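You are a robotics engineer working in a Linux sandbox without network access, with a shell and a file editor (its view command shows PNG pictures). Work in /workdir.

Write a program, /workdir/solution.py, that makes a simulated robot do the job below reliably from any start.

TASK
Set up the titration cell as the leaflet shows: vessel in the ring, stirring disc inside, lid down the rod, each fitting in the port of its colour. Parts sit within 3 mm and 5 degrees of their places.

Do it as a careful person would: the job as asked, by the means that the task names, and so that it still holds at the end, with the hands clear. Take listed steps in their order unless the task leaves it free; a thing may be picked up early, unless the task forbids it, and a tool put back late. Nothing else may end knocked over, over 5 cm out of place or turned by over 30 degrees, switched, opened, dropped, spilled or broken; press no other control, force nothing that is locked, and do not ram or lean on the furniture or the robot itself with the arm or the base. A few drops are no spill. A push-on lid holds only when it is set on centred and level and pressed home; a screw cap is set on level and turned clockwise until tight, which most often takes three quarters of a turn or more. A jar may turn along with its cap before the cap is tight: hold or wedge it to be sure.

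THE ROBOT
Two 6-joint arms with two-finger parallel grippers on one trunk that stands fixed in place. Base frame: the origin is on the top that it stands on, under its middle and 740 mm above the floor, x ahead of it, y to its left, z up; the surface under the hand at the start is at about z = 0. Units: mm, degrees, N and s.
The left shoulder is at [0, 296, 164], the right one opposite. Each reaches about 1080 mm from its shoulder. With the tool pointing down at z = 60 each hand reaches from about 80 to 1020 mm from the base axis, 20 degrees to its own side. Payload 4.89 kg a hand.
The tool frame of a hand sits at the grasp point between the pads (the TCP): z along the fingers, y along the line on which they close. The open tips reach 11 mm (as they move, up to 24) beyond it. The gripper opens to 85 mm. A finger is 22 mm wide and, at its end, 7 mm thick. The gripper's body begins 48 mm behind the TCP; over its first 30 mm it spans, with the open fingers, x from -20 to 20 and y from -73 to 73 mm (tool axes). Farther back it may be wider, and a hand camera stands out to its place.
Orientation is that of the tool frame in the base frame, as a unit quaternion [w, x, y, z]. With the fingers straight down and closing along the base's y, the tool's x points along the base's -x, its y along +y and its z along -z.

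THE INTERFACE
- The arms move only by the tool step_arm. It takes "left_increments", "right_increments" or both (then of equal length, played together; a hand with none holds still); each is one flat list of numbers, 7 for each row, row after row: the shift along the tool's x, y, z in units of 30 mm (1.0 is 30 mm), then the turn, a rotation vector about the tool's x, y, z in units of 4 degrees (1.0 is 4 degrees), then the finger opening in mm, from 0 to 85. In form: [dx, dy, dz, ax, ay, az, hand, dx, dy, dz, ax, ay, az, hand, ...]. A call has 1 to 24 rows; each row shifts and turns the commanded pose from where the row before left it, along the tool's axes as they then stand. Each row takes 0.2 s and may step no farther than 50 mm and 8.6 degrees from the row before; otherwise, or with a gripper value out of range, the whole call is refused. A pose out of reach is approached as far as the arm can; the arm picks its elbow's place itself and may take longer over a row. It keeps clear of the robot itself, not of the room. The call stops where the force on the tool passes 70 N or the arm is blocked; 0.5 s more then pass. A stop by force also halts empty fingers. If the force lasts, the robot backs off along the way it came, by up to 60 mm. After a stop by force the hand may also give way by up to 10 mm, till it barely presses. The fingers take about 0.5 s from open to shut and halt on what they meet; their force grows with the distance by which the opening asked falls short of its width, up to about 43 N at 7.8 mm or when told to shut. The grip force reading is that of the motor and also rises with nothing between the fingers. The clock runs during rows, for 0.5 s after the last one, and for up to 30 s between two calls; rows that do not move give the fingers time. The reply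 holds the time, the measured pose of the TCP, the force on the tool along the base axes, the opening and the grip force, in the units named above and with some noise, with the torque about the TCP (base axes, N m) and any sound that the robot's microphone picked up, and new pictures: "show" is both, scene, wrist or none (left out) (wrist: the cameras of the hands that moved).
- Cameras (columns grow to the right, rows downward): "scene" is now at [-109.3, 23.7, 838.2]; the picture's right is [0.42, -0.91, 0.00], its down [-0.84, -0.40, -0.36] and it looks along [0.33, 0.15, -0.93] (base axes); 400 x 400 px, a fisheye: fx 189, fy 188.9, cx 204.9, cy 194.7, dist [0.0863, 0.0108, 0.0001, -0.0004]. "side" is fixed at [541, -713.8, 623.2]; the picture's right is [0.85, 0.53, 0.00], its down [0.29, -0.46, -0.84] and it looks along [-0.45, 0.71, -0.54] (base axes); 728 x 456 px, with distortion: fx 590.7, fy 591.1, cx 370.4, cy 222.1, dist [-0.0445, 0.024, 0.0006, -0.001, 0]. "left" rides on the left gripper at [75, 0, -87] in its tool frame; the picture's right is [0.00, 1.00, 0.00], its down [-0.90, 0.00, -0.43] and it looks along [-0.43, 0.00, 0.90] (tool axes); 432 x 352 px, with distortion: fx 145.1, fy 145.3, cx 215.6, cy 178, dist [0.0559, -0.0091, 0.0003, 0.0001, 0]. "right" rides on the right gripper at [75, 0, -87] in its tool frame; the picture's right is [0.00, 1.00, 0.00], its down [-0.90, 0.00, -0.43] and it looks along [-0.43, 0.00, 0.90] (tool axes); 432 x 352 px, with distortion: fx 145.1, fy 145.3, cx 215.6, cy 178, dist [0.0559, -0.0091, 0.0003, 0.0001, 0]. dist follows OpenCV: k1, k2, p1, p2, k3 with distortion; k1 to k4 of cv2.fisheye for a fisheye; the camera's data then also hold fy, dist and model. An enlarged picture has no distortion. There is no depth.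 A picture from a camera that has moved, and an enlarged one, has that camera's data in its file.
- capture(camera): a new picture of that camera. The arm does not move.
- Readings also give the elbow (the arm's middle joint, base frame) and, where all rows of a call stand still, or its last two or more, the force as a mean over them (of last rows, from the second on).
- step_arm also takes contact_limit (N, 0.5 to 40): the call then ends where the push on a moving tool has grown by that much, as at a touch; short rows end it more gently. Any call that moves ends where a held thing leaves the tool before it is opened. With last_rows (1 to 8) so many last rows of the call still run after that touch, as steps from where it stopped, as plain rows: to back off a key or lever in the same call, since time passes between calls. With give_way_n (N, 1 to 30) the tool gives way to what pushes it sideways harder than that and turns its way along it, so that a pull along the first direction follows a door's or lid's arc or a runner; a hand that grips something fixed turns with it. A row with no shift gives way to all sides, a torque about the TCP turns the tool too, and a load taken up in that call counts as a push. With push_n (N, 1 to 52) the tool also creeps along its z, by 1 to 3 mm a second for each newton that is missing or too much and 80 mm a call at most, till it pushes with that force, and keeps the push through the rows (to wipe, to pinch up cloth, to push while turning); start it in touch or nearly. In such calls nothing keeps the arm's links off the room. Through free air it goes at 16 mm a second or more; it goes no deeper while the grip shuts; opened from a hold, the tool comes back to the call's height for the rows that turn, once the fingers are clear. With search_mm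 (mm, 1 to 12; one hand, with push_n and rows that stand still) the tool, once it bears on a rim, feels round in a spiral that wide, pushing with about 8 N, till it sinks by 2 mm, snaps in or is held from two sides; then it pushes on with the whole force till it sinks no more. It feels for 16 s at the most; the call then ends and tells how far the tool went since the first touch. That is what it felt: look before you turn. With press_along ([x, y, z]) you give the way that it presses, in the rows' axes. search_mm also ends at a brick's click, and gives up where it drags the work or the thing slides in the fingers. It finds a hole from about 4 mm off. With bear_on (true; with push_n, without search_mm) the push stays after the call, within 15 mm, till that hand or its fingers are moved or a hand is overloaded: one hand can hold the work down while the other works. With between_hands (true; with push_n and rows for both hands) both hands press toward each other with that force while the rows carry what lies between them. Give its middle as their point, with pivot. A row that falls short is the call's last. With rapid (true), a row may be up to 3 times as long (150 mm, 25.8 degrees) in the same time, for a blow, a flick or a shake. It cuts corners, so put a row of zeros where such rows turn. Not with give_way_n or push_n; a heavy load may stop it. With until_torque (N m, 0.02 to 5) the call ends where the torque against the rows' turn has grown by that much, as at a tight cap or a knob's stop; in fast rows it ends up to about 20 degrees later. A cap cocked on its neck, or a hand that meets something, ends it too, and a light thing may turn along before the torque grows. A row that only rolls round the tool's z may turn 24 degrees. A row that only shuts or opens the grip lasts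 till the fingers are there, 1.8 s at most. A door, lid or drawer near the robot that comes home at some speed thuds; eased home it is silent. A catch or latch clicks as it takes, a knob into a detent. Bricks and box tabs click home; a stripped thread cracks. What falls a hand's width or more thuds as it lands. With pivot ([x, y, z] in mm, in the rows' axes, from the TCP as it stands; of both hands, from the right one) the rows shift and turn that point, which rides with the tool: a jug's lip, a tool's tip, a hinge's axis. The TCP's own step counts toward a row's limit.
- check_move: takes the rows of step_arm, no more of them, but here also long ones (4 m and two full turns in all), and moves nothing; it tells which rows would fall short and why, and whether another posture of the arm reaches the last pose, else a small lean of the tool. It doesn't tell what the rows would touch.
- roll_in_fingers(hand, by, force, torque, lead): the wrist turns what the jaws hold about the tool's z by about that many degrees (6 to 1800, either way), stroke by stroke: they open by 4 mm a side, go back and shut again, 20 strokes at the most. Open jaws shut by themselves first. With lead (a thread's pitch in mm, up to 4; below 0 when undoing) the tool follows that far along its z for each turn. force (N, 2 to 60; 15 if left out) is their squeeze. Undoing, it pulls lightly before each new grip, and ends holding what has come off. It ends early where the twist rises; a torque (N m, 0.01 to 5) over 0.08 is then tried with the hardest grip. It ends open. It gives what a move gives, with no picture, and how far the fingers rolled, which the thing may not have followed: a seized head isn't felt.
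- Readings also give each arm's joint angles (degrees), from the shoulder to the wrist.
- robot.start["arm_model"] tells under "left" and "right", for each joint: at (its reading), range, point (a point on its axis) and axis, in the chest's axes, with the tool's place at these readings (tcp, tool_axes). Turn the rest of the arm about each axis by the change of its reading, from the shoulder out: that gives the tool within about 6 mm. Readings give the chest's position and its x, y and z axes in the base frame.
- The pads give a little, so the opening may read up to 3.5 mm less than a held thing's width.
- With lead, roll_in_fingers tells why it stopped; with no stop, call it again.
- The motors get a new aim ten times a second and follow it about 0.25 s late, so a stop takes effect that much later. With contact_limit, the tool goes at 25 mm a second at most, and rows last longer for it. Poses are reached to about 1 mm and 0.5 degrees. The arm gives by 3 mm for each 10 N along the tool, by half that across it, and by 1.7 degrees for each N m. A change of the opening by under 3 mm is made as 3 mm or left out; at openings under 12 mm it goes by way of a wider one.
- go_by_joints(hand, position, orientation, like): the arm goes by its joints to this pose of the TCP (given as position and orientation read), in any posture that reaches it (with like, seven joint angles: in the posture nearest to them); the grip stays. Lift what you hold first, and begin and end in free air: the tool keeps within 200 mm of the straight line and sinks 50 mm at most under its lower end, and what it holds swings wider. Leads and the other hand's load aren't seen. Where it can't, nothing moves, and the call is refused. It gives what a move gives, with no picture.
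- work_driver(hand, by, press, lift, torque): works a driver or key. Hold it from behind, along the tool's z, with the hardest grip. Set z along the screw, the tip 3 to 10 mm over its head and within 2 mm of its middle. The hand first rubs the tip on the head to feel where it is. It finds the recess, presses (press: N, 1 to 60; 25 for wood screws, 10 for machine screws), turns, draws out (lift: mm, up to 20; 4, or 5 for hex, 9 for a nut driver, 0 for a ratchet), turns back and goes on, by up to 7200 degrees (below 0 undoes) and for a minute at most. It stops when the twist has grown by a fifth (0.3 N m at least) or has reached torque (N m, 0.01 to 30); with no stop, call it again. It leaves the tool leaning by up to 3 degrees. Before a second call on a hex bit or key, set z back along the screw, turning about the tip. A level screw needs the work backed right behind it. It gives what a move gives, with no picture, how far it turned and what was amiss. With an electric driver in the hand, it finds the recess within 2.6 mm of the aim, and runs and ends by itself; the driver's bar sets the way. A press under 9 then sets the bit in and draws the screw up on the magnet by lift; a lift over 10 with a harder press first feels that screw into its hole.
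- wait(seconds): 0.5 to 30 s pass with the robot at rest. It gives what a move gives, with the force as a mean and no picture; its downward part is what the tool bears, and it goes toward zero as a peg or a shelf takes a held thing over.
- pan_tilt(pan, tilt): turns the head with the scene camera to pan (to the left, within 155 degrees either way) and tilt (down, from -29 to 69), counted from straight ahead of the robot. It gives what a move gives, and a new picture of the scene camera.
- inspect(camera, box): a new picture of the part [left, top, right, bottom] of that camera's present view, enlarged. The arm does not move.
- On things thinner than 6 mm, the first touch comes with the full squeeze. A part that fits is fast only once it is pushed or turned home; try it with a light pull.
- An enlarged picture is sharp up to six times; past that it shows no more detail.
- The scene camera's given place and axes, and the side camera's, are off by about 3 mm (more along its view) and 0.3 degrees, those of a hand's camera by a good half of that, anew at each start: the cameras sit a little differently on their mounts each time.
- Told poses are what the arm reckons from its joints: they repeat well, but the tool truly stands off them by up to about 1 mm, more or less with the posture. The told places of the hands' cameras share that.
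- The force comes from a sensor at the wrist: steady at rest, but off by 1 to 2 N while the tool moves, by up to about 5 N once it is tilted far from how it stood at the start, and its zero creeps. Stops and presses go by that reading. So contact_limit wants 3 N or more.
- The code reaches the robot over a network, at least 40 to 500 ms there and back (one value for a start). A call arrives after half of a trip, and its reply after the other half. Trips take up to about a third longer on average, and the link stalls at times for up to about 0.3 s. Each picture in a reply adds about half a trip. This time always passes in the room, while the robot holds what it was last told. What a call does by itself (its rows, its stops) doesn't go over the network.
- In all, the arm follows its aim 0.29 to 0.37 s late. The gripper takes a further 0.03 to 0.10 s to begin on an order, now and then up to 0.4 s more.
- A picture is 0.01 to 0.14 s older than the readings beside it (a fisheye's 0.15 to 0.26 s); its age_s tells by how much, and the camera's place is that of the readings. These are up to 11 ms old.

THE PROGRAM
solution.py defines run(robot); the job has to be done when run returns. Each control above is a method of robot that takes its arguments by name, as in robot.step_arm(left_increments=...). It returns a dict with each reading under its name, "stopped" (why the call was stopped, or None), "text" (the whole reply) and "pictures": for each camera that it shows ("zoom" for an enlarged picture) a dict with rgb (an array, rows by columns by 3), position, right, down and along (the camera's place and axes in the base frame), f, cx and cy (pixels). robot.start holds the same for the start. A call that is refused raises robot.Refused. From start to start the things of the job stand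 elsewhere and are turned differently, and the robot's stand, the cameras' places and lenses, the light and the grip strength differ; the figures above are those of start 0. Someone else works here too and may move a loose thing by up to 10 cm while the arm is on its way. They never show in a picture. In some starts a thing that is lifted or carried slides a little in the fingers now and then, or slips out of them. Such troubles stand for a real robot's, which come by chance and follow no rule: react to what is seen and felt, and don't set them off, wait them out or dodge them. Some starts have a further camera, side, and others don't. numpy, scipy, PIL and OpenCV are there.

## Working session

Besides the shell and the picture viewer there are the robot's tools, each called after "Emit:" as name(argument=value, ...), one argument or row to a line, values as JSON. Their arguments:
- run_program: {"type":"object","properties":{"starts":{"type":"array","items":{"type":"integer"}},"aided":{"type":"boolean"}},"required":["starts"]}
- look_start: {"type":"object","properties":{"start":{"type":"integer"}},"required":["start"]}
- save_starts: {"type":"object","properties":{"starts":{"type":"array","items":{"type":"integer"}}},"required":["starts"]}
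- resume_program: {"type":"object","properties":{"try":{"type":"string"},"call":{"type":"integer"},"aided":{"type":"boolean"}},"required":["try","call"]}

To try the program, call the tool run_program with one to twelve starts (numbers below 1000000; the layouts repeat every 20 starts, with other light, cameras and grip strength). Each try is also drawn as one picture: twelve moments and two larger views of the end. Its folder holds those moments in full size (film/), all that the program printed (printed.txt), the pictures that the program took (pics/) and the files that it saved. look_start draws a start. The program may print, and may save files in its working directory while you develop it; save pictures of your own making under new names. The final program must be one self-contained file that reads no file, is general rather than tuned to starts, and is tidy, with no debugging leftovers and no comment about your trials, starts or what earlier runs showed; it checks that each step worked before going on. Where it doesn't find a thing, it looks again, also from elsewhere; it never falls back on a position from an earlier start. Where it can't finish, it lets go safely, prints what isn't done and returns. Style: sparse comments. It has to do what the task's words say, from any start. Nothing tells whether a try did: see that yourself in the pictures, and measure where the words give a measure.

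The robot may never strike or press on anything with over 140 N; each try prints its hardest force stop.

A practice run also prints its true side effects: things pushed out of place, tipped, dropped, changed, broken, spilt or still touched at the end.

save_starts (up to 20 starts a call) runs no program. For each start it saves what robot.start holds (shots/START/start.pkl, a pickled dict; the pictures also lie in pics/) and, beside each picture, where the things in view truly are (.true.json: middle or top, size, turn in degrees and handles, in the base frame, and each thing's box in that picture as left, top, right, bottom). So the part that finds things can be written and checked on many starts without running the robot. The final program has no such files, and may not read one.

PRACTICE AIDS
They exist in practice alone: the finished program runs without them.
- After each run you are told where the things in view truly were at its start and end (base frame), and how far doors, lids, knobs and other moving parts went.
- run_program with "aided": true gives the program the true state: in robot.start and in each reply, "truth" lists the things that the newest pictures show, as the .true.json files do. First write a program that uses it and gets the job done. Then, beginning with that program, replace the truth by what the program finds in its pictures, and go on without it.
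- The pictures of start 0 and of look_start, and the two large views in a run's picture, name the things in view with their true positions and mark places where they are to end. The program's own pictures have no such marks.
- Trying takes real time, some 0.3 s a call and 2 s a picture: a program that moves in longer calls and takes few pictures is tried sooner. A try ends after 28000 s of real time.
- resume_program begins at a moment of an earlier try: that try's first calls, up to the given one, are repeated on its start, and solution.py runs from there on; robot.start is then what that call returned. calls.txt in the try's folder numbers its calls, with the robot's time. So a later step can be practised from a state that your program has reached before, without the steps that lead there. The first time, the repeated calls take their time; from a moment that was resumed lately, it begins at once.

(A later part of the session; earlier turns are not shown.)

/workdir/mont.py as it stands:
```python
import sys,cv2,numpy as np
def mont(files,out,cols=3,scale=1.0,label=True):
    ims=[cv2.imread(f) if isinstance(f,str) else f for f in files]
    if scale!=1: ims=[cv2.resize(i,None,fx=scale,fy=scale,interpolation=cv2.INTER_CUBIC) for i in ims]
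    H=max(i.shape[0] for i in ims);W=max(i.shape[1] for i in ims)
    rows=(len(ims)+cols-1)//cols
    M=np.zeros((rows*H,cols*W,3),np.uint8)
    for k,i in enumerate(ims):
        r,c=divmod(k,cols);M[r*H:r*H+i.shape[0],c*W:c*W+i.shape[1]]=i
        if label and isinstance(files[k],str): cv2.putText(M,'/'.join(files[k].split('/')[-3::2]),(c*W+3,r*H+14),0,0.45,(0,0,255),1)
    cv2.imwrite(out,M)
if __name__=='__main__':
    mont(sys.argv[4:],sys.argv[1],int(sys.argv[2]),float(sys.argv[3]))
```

```bash
cd /workdir && cat dev/geo1.py dev/geo2.py && cat shots/0/pics/*scene*.true.json 2>/dev/null | head -150; ls shots/0 shots/0/pics
```

```text
import sys; sys.path.insert(0,'dev'); sys.path.insert(0,'.')
from lib0 import *
from mont import mont
o=pickle.load(open('runs/004_start2/out.pkl','rb'))
def ortho(p,c,z,half,s=6,yaw=0):
    g=(np.arange(-half*s,half*s)+.5)/s
    U,V=np.meshgrid(g,-g)
    a=np.radians(yaw)
    P=np.stack([c[0]+U*np.cos(a)-V*np.sin(a),c[1]+U*np.sin(a)+V*np.cos(a),z+0*U],-1).reshape(-1,3)
    uv=proj(p,P).astype(np.float32).reshape(len(g),len(g),2)
    im=cv2.remap(p['rgb'],uv[...,0],uv[...,1],cv2.INTER_CUBIC)[...,::-1].copy()
    for k in range(-half//10*10,half,10):
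        x=int((k+half)*s)
        cv2.line(im,(x,0),(x,12),(0,0,255));cv2.line(im,(0,x),(12,x),(0,0,255))
    n=im.shape[0]//2
    cv2.line(im,(n,0),(n,2*n),(255,0,255));cv2.line(im,(0,n),(2*n,n),(255,0,255))
    return im
def ray(p,uv):
    R=np.array([p['right'],p['down'],p['along']])
    d=np.array([(uv[0]-p['cx'])/p['f'],(uv[1]-p['cy'])/p['f'],1])@R
    return p['position'],d/np.linalg.norm(d)
def tri(rays):
    A=sum(np.eye(3)-np.outer(d,d) for o,d in rays);b=sum((np.eye(3)-np.outer(d,d))@o for o,d in rays)
    X=np.linalg.solve(A,b)
    return X,[round(np.linalg.norm(np.cross(X-o,d)),2) for o,d in rays]
if __name__=='__main__':
    L=[o[k][0] for k in o if k[0]=='lid']
    pts={'y':[(222,83),(312,157),(118,137)],'r':[(286,112),(302,217),(165,90)],'b':[(254,171),(237,212),(216,137)],'g':[(192,144),(244,151),(169,182)],'h':[(165,280),(91,180),(292,258)]}
    for k,v in pts.items(): print(k,tri([ray(p,u) for p,u in zip(L,v)]))
    S=[o[k][0] for k in o if k[0]=='stand']
    print('rodtop',tri([ray(S[0],(355,225)),ray(S[2],(213,134))]))
    print('rodfoot',tri([ray(S[0],(303,119)),ray(S[1],(270,210)),ray(S[2],(213,57))]))
    print('ring',tri([ray(S[0],(193,162)),ray(S[1],(199,138)),ray(S[2],(213,177))]))
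    mont([ortho(p,(293,121),26,60,5,-115) for p in L]+[ortho(p,(293,121),35,60,5,-115) for p in L]+[ortho(p,(343,-50),52,60,5,19) for p in S],'v/a.png')
import sys; sys.path.insert(0,'dev'); sys.path.insert(0,'.')
from lib0 import *
from mont import mont
from scipy.optimize import least_squares
from scipy.ndimage import map_coordinates
o=pickle.load(open('runs/006_start6/out.pkl','rb'))
def cam(p,fix):
    A=np.array([p['right'],p['down'],p['along']]); u,_,vt=np.linalg.svd(A); A=u@vt
    return p['position']+fix[:3]@A, Rot.from_rotvec(fix[3:6],degrees=True).as_matrix()@A
def pr(p,P,fix):
    C,A=cam(p,fix); c=(P-C)@A.T
    return c[:,:2]/c[:,2:]*p['f']+[p['cx'],p['cy']]
def circ(c,r,n=48):
    a=np.arange(n)*2*np.pi/n
    d=np.stack([np.cos(a),np.sin(a),0*a],1)
    return np.array(c)+r*d,d
def edges(p,uv,nrm,reach):
    t=np.arange(-reach,reach+.01,.25)
    S=uv[:,None]+t[None,:,None]*nrm[:,None]
    img=cv2.GaussianBlur(p['rgb'].astype(np.float32),(0,0),.7)
    prof=np.stack([map_coordinates(img[...,k],[S[...,1],S[...,0]],order=3,mode='nearest') for k in range(3)],-1)
    g=np.linalg.norm(np.gradient(prof,axis=1),axis=-1)*4
    i=g.argmax(1); ok=(i>0)&(i<len(t)-1)&(g.max(1)>4)
    H,W=img.shape[:2]
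    ok&=(uv[:,0]>3)&(uv[:,0]<W-4)&(uv[:,1]>3)&(uv[:,1]<H-4)
    i=np.clip(i,1,len(t)-2);k=np.arange(len(i))
    a,b,c=g[k,i-1],g[k,i],g[k,i+1]
    d=t[i]+.25*.5*(a-c)/np.minimum(a-2*b+c,-1e-6)
    return uv+d[:,None]*nrm,ok
def fit(views,model,x0,prior,reaches=(14,8,4,2.5,2),draw=None):
    names=list(x0); x=np.array([x0[k] for k in names],float); xs=x.copy()
    fixof=lambda q:np.array([q[k] for k in ('cx','cy','cz','rx','ry','rz')])
    for reach in reaches:
        q=dict(zip(names,x)); obs=[]
        for tag,p in views:
            P,D=model(q,tag); uv=pr(p,P,fixof(q)); T=np.cross([0,0,1],D); t=pr(p,P+.01*T,fixof(q))-uv; t/=np.linalg.norm(t,axis=1)[:,None]
            n=np.stack([t[:,1],-t[:,0]],1)
            e,ok=edges(p,uv,n,reach); obs.append((e,n,ok))
        def res(x):
            q=dict(zip(names,x))
            r=[((pr(p,model(q,tag)[0],fixof(q))-e)*n).sum(1)[ok] for (tag,p),(e,n,ok) in zip(views,obs)]
            return np.concatenate(r+[[ (q[k]-x0[k])/s for k,s in prior.items()]])
        s=least_squares(res,x,loss='cauchy',f_scale=max(.3,reach/6)); x=s.x
    q=dict(zip(names,x))
    print({k:round(float(v),2) for k,v in q.items()}); 
    print('med res',[round(float(np.median(np.abs(((pr(p,model(q,tag)[0],fixof(q))-e)*n).sum(1)[ok]))),2) for (tag,p),(e,n,ok) in zip(views,obs)])
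    if draw:
        ims=[]
        for tag,p in views:
            im=cv2.resize(p['rgb'][...,::-1],None,fx=1,fy=1).copy()
            for u in pr(p,model(q,tag)[0],fixof(q)): cv2.circle(im,(int(round(u[0])),int(round(u[1]))),0,(255,0,255),-1)
            ims.append(im)
        mont(ims,draw,4)
    return q
def lidm(q,tag):
    a=np.radians(q['yaw']); R=Rot.from_euler('z',a).as_matrix(); c=np.array([q['x'],q['y'],q['z']])
    L=[]
    for sx,sy in ((1,1),(1,-1),(-1,1),(-1,-1)):
        for r in (q['ro'],q['ri']): L.append(circ(c+R@[sx*q['s'],sy*q['s'],0],r,24))
    L.append(circ(c+R@[0,q['d'],q['h']],q['rh'],24))
    return np.vstack([l[0] for l in L]),np.vstack([l[1] for l in L])
if __name__=='__main__':
    V=[(k,o[k][0]) for k in o if k[0]=='lid']
    a=np.radians(31)
    x0=dict(x=239+21.5*np.sin(a),y=158-21.5*np.cos(a),z=26,yaw=31,s=12.4,ro=10.7,ri=6.4,d=66,h=9,rh=5.5,cx=0,cy=0,cz=0,rx=0,ry=0,rz=0)
    pri=dict(cx=20,cy=20,cz=20,rx=2,ry=2,rz=2)
    q=fit(V,lidm,x0,dict(pri,s=.01,ro=.01,ri=.01,d=.01,h=.01,rh=.01,z=.01),reaches=(8,8,8,5,4))
    q=fit(V,lidm,q,dict(pri),reaches=(4,3,2,2),draw='v/a.png')
    pickle.dump(q,open('dev/q.pkl','wb'))
    mont([o[k][0]['rgb'][...,::-1] for k in o if k[0]!='lid'],'v/b.png',4)
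{"time_s": 0.0, "things": [{"name": "titration stand", "centre": [287.0, -49.0, 80.0], "size": [100.0, 140.0, 160.0], "yaw": -96.0, "tilt": 0, "foot_top_z": [0.0, 160.0], "box": [238, 170, 270, 211]}, {"name": "titration vessel", "centre": [302.0, 262.0, 48.0], "size": [60.0, 60.0, 80.0], "yaw": -74.0, "tilt": 0, "foot_top_z": [8.0, 88.0], "box": [189, 153, 203, 172]}, {"name": "stirring disc", "centre": [234.0, 328.0, 11.0], "size": [22.0, 22.0, 10.0], "yaw": 167.0, "tilt": 90, "foot_top_z": [-3.0, 24.0]}, {"name": "cell lid", "centre": [272.0, 139.0, 22.0], "size": [70.0, 113.0, 27.0], "yaw": 152.0, "tilt": 0, "foot_top_z": [8.0, 35.0], "box": [207, 170, 225, 190]}, {"name": "septum plug", "centre": [275.0, -266.0, 76.0], "size": [16.0, 16.0, 32.0], "yaw": -76.0, "tilt": 0, "foot_top_z": [60.0, 92.0]}, {"name": "dosing tip", "centre": [254.0, -185.0, 61.0], "size": [14.0, 14.0, 90.0], "yaw": -76.0, "tilt": 0, "foot_top_z": [16.0, 106.0]}, {"name": "platinum electrode", "centre": [285.0, -307.0, 69.0], "size": [15.0, 15.0, 111.0], "yaw": -76.0, "tilt": 0, "foot_top_z": [13.0, 124.0]}, {"name": "drying tube", "centre": [264.0, -226.0, 102.0], "size": [17.0, 17.0, 88.0], "yaw": -76.0, "tilt": 0, "foot_top_z": [58.0, 146.0], "box": [290, 201, 300, 211]}, {"name": "titration cell leaflet", "centre": [546.0, 41.0, 133.0], "size": [420.0, 193.0, 265.0], "yaw": -89.0, "tilt": 0, "foot_top_z": [0.0, 265.0], "box": [210, 91, 316, 177]}, {"name": "lens wipe box", "centre": [590.0, -510.0, 35.0], "size": [110.0, 110.0, 70.0], "yaw": -97.0, "tilt": 0, "foot_top_z": [0.0, 70.0], "box": [333, 163, 360, 194]}, {"name": "fitting holder", "centre": [265.0, -247.0, 37.0], "size": [190.0, 80.0, 74.0], "yaw": -76.0, "tilt": 0, "foot_top_z": [0.0, 74.0], "box": [269, 202, 313, 227]}, {"name":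 "cell parts holder", "centre": [246.0, 212.0, 4.0], "size": [200.0, 140.0, 8.0], "yaw": -98.0, "tilt": 0, "foot_top_z": [0.0, 8.0], "box": [176, 161, 226, 202]}]}shots/0:
pics
start.pkl

shots/0/pics:
000_left.json
000_left.png
000_left.true.json
000_right.json
000_right.png
000_right.true.json
000_scene.json
000_scene.png
000_scene.true.json
000_side.json
000_side.png
000_side.true.json
```

```bash
cd /workdir && cat > dev/show.py <<'E'
import sys,pickle,glob; sys.path.insert(0,'.')
from mont import mont
import cv2
def load(s):
    return pickle.load(open(glob.glob(f'runs/*_start{s}/out.pkl')[-1],'rb'))
if __name__=='__main__':
    o=load(int(sys.argv[1]))
    mont([o[k][0]['rgb'][...,::-1] for k in o if k!='truth'],'v/a.png',5,0.9)
    print([(k,o[k][0]['rgb'].shape) for k in o if k!='truth'])
E
python3 dev/show.py 20
```

```text
[('S_tray', (349, 432, 3)), ('S_rack', (349, 432, 3)), ('S_stand', (349, 432, 3)), (('stand', 0), (349, 432, 3)), (('stand', 1), (349, 432, 3)), (('stand', 2), (349, 432, 3)), (('stand', 3), (349, 432, 3)), (('lid', 0), (349, 432, 3)), (('lid', 1), (349, 432, 3)), (('vessel', 0), (349, 432, 3)), (('vessel', 1), (349, 432, 3)), (('vessel', 2), (349, 432, 3)), (('disc', 0), (349, 432, 3)), (('disc', 1), (349, 432, 3)), (('rack', 0), (349, 432, 3)), (('rack', 1), (349, 432, 3)), (('red', 0), (349, 432, 3)), (('yellow', 0), (349, 432, 3))]
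```

View /workdir/v/a.png

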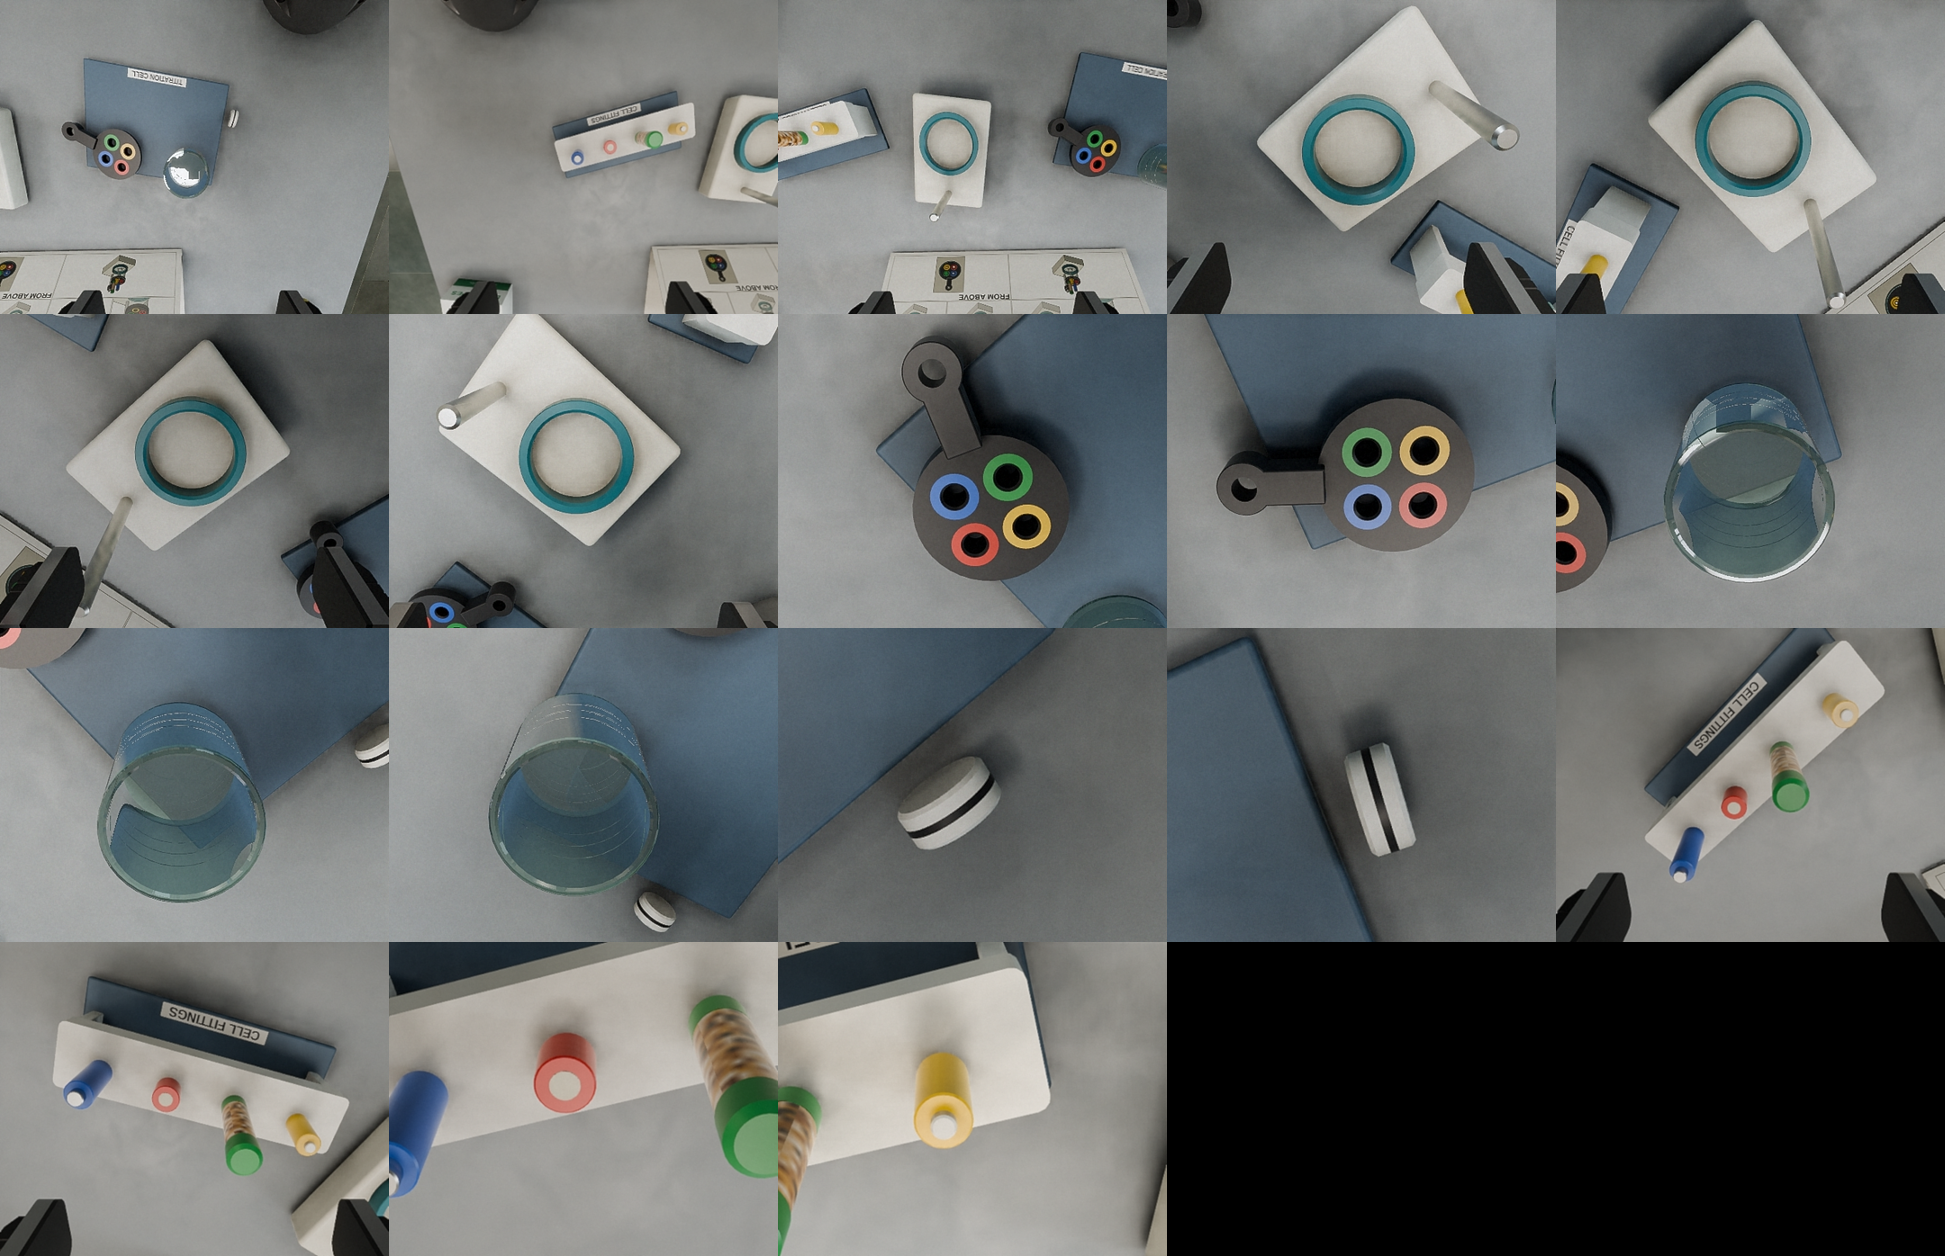

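Emit:
run_program(
  starts=[30,31,32,33,34,35,36,37,38,39],
  aided=true,
)

```text
start 30: the program ran to its end; ended at 60 s after 44 calls; force stops 0; side effects: none; picture: runs/014_start30/film.png
truly, at the start (base frame, mm): titration stand middle [254.0, -34.0, 80.0], turned 166.0 degrees; titration vessel middle [317.0, 287.0, 48.0], turned -115.0 degrees; stirring disc middle [257.0, 316.0, 13.0], turned -115.0 degrees; cell lid middle [296.0, 140.0, 22.0], turned -78.0 degrees; septum plug middle [267.0, -289.0, 76.0], turned -101.0 degrees; dosing tip middle [283.0, -207.0, 61.0], turned -101.0 degrees; platinum electrode middle [260.0, -331.0, 69.0], turned -101.0 degrees; drying tube middle [275.0, -248.0, 102.0], turned -101.0 degrees; titration cell leaflet middle [531.0, 80.0, 133.0], turned -99.0 degrees; lens wipe box middle [590.0, -510.0, 35.0], turned -97.0 degrees
truly, at the end (base frame, mm): titration stand middle [254.0, -34.0, 80.0], turned 166.0 degrees; titration vessel middle [317.0, 287.0, 48.0], turned -115.0 degrees; stirring disc middle [257.0, 316.0, 13.0], turned -115.0 degrees; cell lid middle [296.0, 140.0, 22.0], turned -78.0 degrees; septum plug middle [267.0, -289.0, 76.0], turned -101.0 degrees; dosing tip middle [283.0, -207.0, 61.0], turned -101.0 degrees; platinum electrode middle [260.0, -331.0, 69.0], turned -101.0 degrees; drying tube middle [275.0, -248.0, 102.0], turned -101.0 degrees; fitting holder middle [267.0, -268.0, 37.0], turned -101.0 degrees; cell parts holder middle [266.0, 245.0, 4.0], turned -115.0 degrees; titration cell leaflet middle [531.0, 80.0, 133.0], turned -99.0 degrees

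start 31: the program ran to its end; ended at 58 s after 44 calls; force stops 0; side effects: none; picture: runs/014_start31/film.png
truly, at the start (base frame, mm): titration stand middle [225.0, -16.0, 80.0], turned 146.0 degrees; titration vessel middle [263.0, 278.0, 48.0], turned 78.0 degrees; stirring disc middle [188.0, 327.0, 10.0], turned 23.0 degrees; cell lid middle [188.0, 151.0, 22.0], turned -66.0 degrees; septum plug middle [207.0, -311.0, 76.0], turned -93.0 degrees; dosing tip middle [212.0, -227.0, 61.0], turned -93.0 degrees; platinum electrode middle [205.0, -353.0, 69.0], turned -93.0 degrees; drying tube middle [210.0, -269.0, 102.0], turned -93.0 degrees; titration cell leaflet middle [455.0, 0.0, 133.0], turned -97.0 degrees; lens wipe box middle [540.0, -510.0, 35.0], turned -97.0 degrees; fitting holder middle [205.0, -290.0, 37.0], turned -93.0 degrees
truly, at the end (base frame, mm): titration stand middle [225.0, -16.0, 80.0], turned 146.0 degrees; titration vessel middle [263.0, 278.0, 48.0], turned 78.0 degrees; stirring disc middle [188.0, 327.0, 10.0], turned 23.0 degrees; cell lid middle [188.0, 151.0, 22.0], turned -66.0 degrees; septum plug middle [207.0, -311.0, 76.0], turned -93.0 degrees; dosing tip middle [212.0, -227.0, 61.0], turned -93.0 degrees; platinum electrode middle [205.0, -353.0, 69.0], turned -93.0 degrees; drying tube middle [210.0, -269.0, 102.0], turned -93.0 degrees; fitting holder middle [205.0, -290.0, 37.0], turned -93.0 degrees; titration cell leaflet middle [455.0, 0.0, 133.0], turned -97.0 degrees; cell parts holder middle [209.0, 220.0, 4.0], turned -93.0 degrees; label tape roll middle [540.0, 490.0, 10.0], turned -90.0 degrees

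start 32: the program ran to its end; ended at 57 s after 44 calls; force stops 0; side effects: none; picture: runs/014_start32/film.png
truly, at the start (base frame, mm): titration stand middle [359.0, -39.0, 80.0], turned -157.0 degrees; titration vessel middle [365.0, 292.0, 48.0], turned -111.0 degrees; stirring disc middle [304.0, 317.0, 13.0], turned -111.0 degrees; cell lid middle [351.0, 164.0, 22.0], turned -64.0 degrees; septum plug middle [287.0, -319.0, 76.0], turned -92.0 degrees; dosing tip middle [290.0, -235.0, 61.0], turned -92.0 degrees; platinum electrode middle [285.0, -361.0, 69.0], turned -92.0 degrees; drying tube middle [288.0, -277.0, 102.0], turned -92.0 degrees; titration cell leaflet middle [599.0, 26.0, 133.0], turned -96.0 degrees; lens wipe box middle [640.0, -510.0, 35.0], turned -97.0 degrees; fitting holder middle [283.0, -298.0, 37.0], turned -92.0 degrees; cell parts holder middle [317.0, 247.0, 4.0], turned -111.0 degrees
truly, at the end (base frame, mm): titration stand middle [359.0, -39.0, 80.0], turned -157.0 degrees; titration vessel middle [365.0, 292.0, 48.0], turned -111.0 degrees; stirring disc middle [304.0, 317.0, 13.0], turned -111.0 degrees; cell lid middle [351.0, 164.0, 22.0], turned -64.0 degrees; septum plug middle [287.0, -319.0, 76.0], turned -92.0 degrees; dosing tip middle [290.0, -235.0, 61.0], turned -92.0 degrees; platinum electrode middle [285.0, -361.0, 69.0], turned -92.0 degrees; drying tube middle [288.0, -277.0, 102.0], turned -92.0 degrees; fitting holder middle [283.0, -298.0, 37.0], turned -92.0 degrees; cell parts holder middle [317.0, 247.0, 4.0], turned -111.0 degrees; titration cell leaflet middle [599.0, 26.0, 133.0], turned -96.0 degrees

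start 33: the program ran to its end; ended at 56 s after 44 calls; force stops 0; side effects: none; picture: runs/014_start33/film.png
truly, at the start (base frame, mm): titration stand middle [357.0, 11.0, 80.0], turned -57.0 degrees; titration vessel middle [347.0, 329.0, 48.0], turned -88.0 degrees; stirring disc middle [281.0, 348.0, 13.0], turned -125.0 degrees; cell lid middle [343.0, 211.0, 22.0], turned -107.0 degrees; septum plug middle [317.0, -239.0, 76.0], turned -117.0 degrees; dosing tip middle [355.0, -164.0, 61.0], turned -117.0 degrees; platinum electrode middle [298.0, -276.0, 69.0], turned -117.0 degrees; drying tube middle [336.0, -201.0, 102.0], turned -117.0 degrees; titration cell leaflet middle [571.0, 9.0, 133.0], turned -88.0 degrees; lens wipe box middle [640.0, -460.0, 35.0], turned -97.0 degrees; cell parts holder middle [321.0, 268.0, 4.0], turned -88.0 degrees
truly, at the end (base frame, mm): titration stand middle [357.0, 11.0, 80.0], turned -57.0 degrees; titration vessel middle [347.0, 329.0, 48.0], turned -88.0 degrees; stirring disc middle [281.0, 348.0, 13.0], turned -125.0 degrees; cell lid middle [343.0, 211.0, 22.0], turned -107.0 degrees; septum plug middle [317.0, -239.0, 76.0], turned -117.0 degrees; dosing tip middle [355.0, -164.0, 61.0], turned -117.0 degrees; platinum electrode middle [298.0, -276.0, 69.0], turned -117.0 degrees; drying tube middle [336.0, -201.0, 102.0], turned -117.0 degrees; fitting holder middle [323.0, -218.0, 37.0], turned -117.0 degrees; titration cell leaflet middle [571.0, 9.0, 133.0], turned -88.0 degrees; cell parts holder middle [321.0, 268.0, 4.0], turned -88.0 degrees; lens wipe box middle [640.0, -460.0, 35.0], turned -97.0 degrees

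start 34: the program ran to its end; ended at 70 s after 44 calls; force stops 0; side effects: none; picture: runs/014_start34/film.png
truly, at the start (base frame, mm): titration stand middle [185.0, -19.0, 80.0], turned -172.0 degrees; titration vessel middle [268.0, 330.0, 48.0], turned 120.0 degrees; stirring disc middle [195.0, 288.0, 13.0], turned 50.0 degrees; cell lid middle [251.0, 161.0, 22.0], turned -106.0 degrees; septum plug middle [222.0, -263.0, 76.0], turned -101.0 degrees; dosing tip middle [238.0, -180.0, 61.0], turned -101.0 degrees; platinum electrode middle [213.0, -304.0, 69.0], turned -101.0 degrees; drying tube middle [230.0, -221.0, 102.0], turned -101.0 degrees; lens wipe box middle [540.0, -510.0, 35.0], turned -97.0 degrees; titration cell leaflet middle [456.0, 64.0, 133.0], turned -84.0 degrees; fitting holder middle [222.0, -241.0, 37.0], turned -101.0 degrees
truly, at the end (base frame, mm): titration stand middle [185.0, -19.0, 80.0], turned -172.0 degrees; titration vessel middle [268.0, 330.0, 48.0], turned 120.0 degrees; stirring disc middle [195.0, 288.0, 13.0], turned 50.0 degrees; cell lid middle [251.0, 161.0, 22.0], turned -106.0 degrees; septum plug middle [222.0, -263.0, 76.0], turned -101.0 degrees; dosing tip middle [238.0, -180.0, 61.0], turned -101.0 degrees; platinum electrode middle [213.0, -304.0, 69.0], turned -101.0 degrees; drying tube middle [230.0, -221.0, 102.0], turned -101.0 degrees; fitting holder middle [222.0, -241.0, 37.0], turned -101.0 degrees; titration cell leaflet middle [456.0, 64.0, 133.0], turned -84.0 degrees; cell parts holder middle [219.0, 258.0, 4.0], turned -78.0 degrees; label tape roll middle [540.0, 490.0, 10.0], turned -90.0 degrees

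start 35: the program ran to its end; ended at 74 s after 44 calls; force stops 0; side effects: none; picture: runs/014_start35/film.png
truly, at the start (base frame, mm): titration stand middle [342.0, 77.0, 80.0], turned 66.0 degrees; titration vessel middle [344.0, 412.0, 48.0], turned -33.0 degrees; stirring disc middle [272.0, 406.0, 13.0], turned -100.0 degrees; cell lid middle [371.0, 309.0, 22.0], turned -97.0 degrees; septum plug middle [349.0, -149.0, 76.0], turned -56.0 degrees; dosing tip middle [302.0, -80.0, 61.0], turned -56.0 degrees; platinum electrode middle [372.0, -184.0, 69.0], turned -56.0 degrees; drying tube middle [326.0, -115.0, 102.0], turned -56.0 degrees; titration cell leaflet middle [593.0, 28.0, 133.0], turned -87.0 degrees; fitting holder middle [334.0, -134.0, 37.0], turned -56.0 degrees; lens wipe box middle [640.0, -410.0, 35.0], turned -97.0 degrees; label tape roll middle [640.0, 590.0, 10.0], turned -90.0 degrees; cell parts holder middle [299.0, 340.0, 4.0], turned -100.0 degrees
truly, at the end (base frame, mm): titration stand middle [342.0, 77.0, 80.0], turned 66.0 degrees; titration vessel middle [344.0, 412.0, 48.0], turned -33.0 degrees; stirring disc middle [272.0, 406.0, 13.0], turned -100.0 degrees; cell lid middle [371.0, 309.0, 22.0], turned -97.0 degrees; septum plug middle [349.0, -149.0, 76.0], turned -56.0 degrees; dosing tip middle [302.0, -80.0, 61.0], turned -56.0 degrees; platinum electrode middle [372.0, -184.0, 69.0], turned -56.0 degrees; drying tube middle [326.0, -115.0, 102.0], turned -56.0 degrees; fitting holder middle [334.0, -134.0, 37.0], turned -56.0 degrees; titration cell leaflet middle [593.0, 28.0, 133.0], turned -87.0 degrees; cell parts holder middle [299.0, 340.0, 4.0], turned -100.0 degrees

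start 36: the program ran to its end; ended at 65 s after 44 calls; force stops 0; side effects: none; picture: runs/014_start36/film.png
truly, at the start (base frame, mm): titration stand middle [239.0, -67.0, 80.0], turned -68.0 degrees; titration vessel middle [330.0, 220.0, 48.0], turned -34.0 degrees; stirring disc middle [235.0, 211.0, 13.0], turned -89.0 degrees; cell lid middle [315.0, 83.0, 22.0], turned -172.0 degrees; septum plug middle [287.0, -311.0, 76.0], turned -90.0 degrees; dosing tip middle [286.0, -227.0, 61.0], turned -90.0 degrees; platinum electrode middle [287.0, -353.0, 69.0], turned -90.0 degrees; drying tube middle [286.0, -269.0, 102.0], turned -90.0 degrees; titration cell leaflet middle [510.0, -129.0, 133.0], turned -94.0 degrees; lens wipe box middle [590.0, -560.0, 35.0], turned -97.0 degrees; fitting holder middle [283.0, -290.0, 37.0], turned -90.0 degrees
truly, at the end (base frame, mm): titration stand middle [156.0, -67.0, 80.0], turned -71.0 degrees; titration vessel middle [330.0, 220.0, 48.0], turned -34.0 degrees; stirring disc middle [235.0, 211.0, 13.0], turned -89.0 degrees; cell lid middle [315.0, 83.0, 22.0], turned -172.0 degrees; septum plug middle [287.0, -311.0, 76.0], turned -90.0 degrees; dosing tip middle [286.0, -227.0, 61.0], turned -90.0 degrees; platinum electrode middle [287.0, -353.0, 69.0], turned -90.0 degrees; drying tube middle [286.0, -269.0, 102.0], turned -90.0 degrees; fitting holder middle [283.0, -290.0, 37.0], turned -90.0 degrees; titration cell leaflet middle [510.0, -129.0, 133.0], turned -94.0 degrees; cell parts holder middle [274.0, 152.0, 4.0], turned -89.0 degrees; label tape roll middle [590.0, 440.0, 10.0], turned -90.0 degrees

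start 37: the program ran to its end; ended at 65 s after 44 calls; force stops 0; side effects: none; picture: runs/014_start37/film.png
truly, at the start (base frame, mm): titration stand middle [343.0, -113.0, 80.0], turned 70.0 degrees; titration vessel middle [346.0, 266.0, 48.0], turned 56.0 degrees; stirring disc middle [288.0, 183.0, 13.0], turned 112.0 degrees; cell lid middle [314.0, 80.0, 19.0], turned -155.0 degrees; septum plug middle [294.0, -369.0, 76.0], turned -84.0 degrees; dosing tip middle [285.0, -285.0, 61.0], turned -84.0 degrees; platinum electrode middle [299.0, -410.0, 69.0], turned -84.0 degrees; drying tube middle [289.0, -327.0, 102.0], turned -84.0 degrees; titration cell leaflet middle [569.0, -120.0, 133.0], turned -83.0 degrees; lens wipe box middle [640.0, -560.0, 35.0], turned -97.0 degrees; cell parts holder middle [299.0, 194.0, 4.0], turned -80.0 degrees; fitting holder middle [288.0, -348.0, 37.0], turned -84.0 degrees
truly, at the end (base frame, mm): titration stand middle [343.0, -113.0, 80.0], turned 70.0 degrees; titration vessel middle [346.0, 266.0, 48.0], turned 56.0 degrees; stirring disc middle [288.0, 183.0, 13.0], turned 112.0 degrees; cell lid middle [314.0, 80.0, 19.0], turned -155.0 degrees; septum plug middle [294.0, -369.0, 76.0], turned -84.0 degrees; dosing tip middle [285.0, -285.0, 61.0], turned -84.0 degrees; platinum electrode middle [299.0, -410.0, 69.0], turned -84.0 degrees; drying tube middle [289.0, -327.0, 102.0], turned -84.0 degrees; fitting holder middle [288.0, -348.0, 37.0], turned -84.0 degrees; cell parts holder middle [299.0, 194.0, 4.0], turned -80.0 degrees; titration cell leaflet middle [569.0, -120.0, 133.0], turned -83.0 degrees

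start 38: the program ran to its end; ended at 53 s after 44 calls; force stops 0; side effects: none; picture: runs/014_start38/film.png
truly, at the start (base frame, mm): titration stand middle [348.0, -4.0, 80.0], turned 160.0 degrees; titration vessel middle [378.0, 312.0, 48.0], turned -89.0 degrees; stirring disc middle [312.0, 312.0, 13.0], turned -89.0 degrees; cell lid middle [363.0, 188.0, 22.0], turned -35.0 degrees; septum plug middle [297.0, -250.0, 76.0], turned -95.0 degrees; dosing tip middle [303.0, -166.0, 61.0], turned -95.0 degrees; platinum electrode middle [293.0, -291.0, 69.0], turned -95.0 degrees; drying tube middle [300.0, -208.0, 102.0], turned -95.0 degrees; lens wipe box middle [640.0, -510.0, 35.0], turned -97.0 degrees; titration cell leaflet middle [573.0, -20.0, 133.0], turned -91.0 degrees; cell parts holder middle [350.0, 252.0, 4.0], turned -89.0 degrees
truly, at the end (base frame, mm): titration stand middle [348.0, -4.0, 80.0], turned 160.0 degrees; titration vessel middle [378.0, 312.0, 48.0], turned -89.0 degrees; stirring disc middle [312.0, 312.0, 13.0], turned -89.0 degrees; cell lid middle [363.0, 188.0, 22.0], turned -35.0 degrees; septum plug middle [297.0, -250.0, 76.0], turned -95.0 degrees; dosing tip middle [303.0, -166.0, 61.0], turned -95.0 degrees; platinum electrode middle [293.0, -291.0, 69.0], turned -95.0 degrees; drying tube middle [300.0, -208.0, 102.0], turned -95.0 degrees; fitting holder middle [294.0, -228.0, 37.0], turned -95.0 degrees; titration cell leaflet middle [573.0, -20.0, 133.0], turned -91.0 degrees; cell parts holder middle [350.0, 252.0, 4.0], turned -89.0 degrees

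start 39: the program ran to its end; ended at 53 s after 44 calls; force stops 0; side effects: none; picture: runs/014_start39/film.png
truly, at the start (base frame, mm): titration stand middle [319.0, 11.0, 80.0], turned 85.0 degrees; titration vessel middle [370.0, 333.0, 48.0], turned -101.0 degrees; stirring disc middle [305.0, 346.0, 13.0], turned -101.0 degrees; cell lid middle [324.0, 205.0, 22.0], turned 94.0 degrees; septum plug middle [317.0, -197.0, 76.0], turned -70.0 degrees; dosing tip middle [289.0, -118.0, 61.0], turned -70.0 degrees; platinum electrode middle [332.0, -237.0, 69.0], turned -70.0 degrees; drying tube middle [303.0, -158.0, 102.0], turned -70.0 degrees; lens wipe box middle [640.0, -460.0, 35.0], turned -97.0 degrees; titration cell leaflet middle [576.0, 21.0, 133.0], turned -92.0 degrees; fitting holder middle [306.0, -179.0, 37.0], turned -70.0 degrees; cell parts holder middle [330.0, 279.0, 4.0], turned -101.0 degrees
truly, at the end (base frame, mm): titration stand middle [319.0, 11.0, 80.0], turned 85.0 degrees; titration vessel middle [370.0, 333.0, 48.0], turned -101.0 degrees; stirring disc middle [305.0, 346.0, 13.0], turned -101.0 degrees; cell lid middle [324.0, 205.0, 22.0], turned 94.0 degrees; septum plug middle [317.0, -197.0, 76.0], turned -70.0 degrees; dosing tip middle [289.0, -118.0, 61.0], turned -70.0 degrees; platinum electrode middle [332.0, -237.0, 69.0], turned -70.0 degrees; drying tube middle [303.0, -158.0, 102.0], turned -70.0 degrees; fitting holder middle [306.0, -179.0, 37.0], turned -70.0 degrees; cell parts holder middle [330.0, 279.0, 4.0], turned -101.0 degrees; titration cell leaflet middle [576.0, 21.0, 133.0], turned -92.0 degrees
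```

```bash
cd /workdir && cat > dev/show2.py <<'E'
import sys; sys.path.insert(0,'dev')
from show import *
key=eval(sys.argv[1]); 
ims=[]
for s in range(20,40):
    o=load(s); im=o[key][0]['rgb'][...,::-1].copy(); cv2.putText(im,str(s),(5,20),0,.7,(0,0,255),2); ims.append(im)
mont(ims,sys.argv[2],5,0.9)
E
python3 dev/show2.py "'S_tray'" v/a.png; python3 dev/show2.py "'S_rack'" v/b.png;  python3 dev/show2.py "'S_stand'" v/c.png
```

```text
(no output)
```

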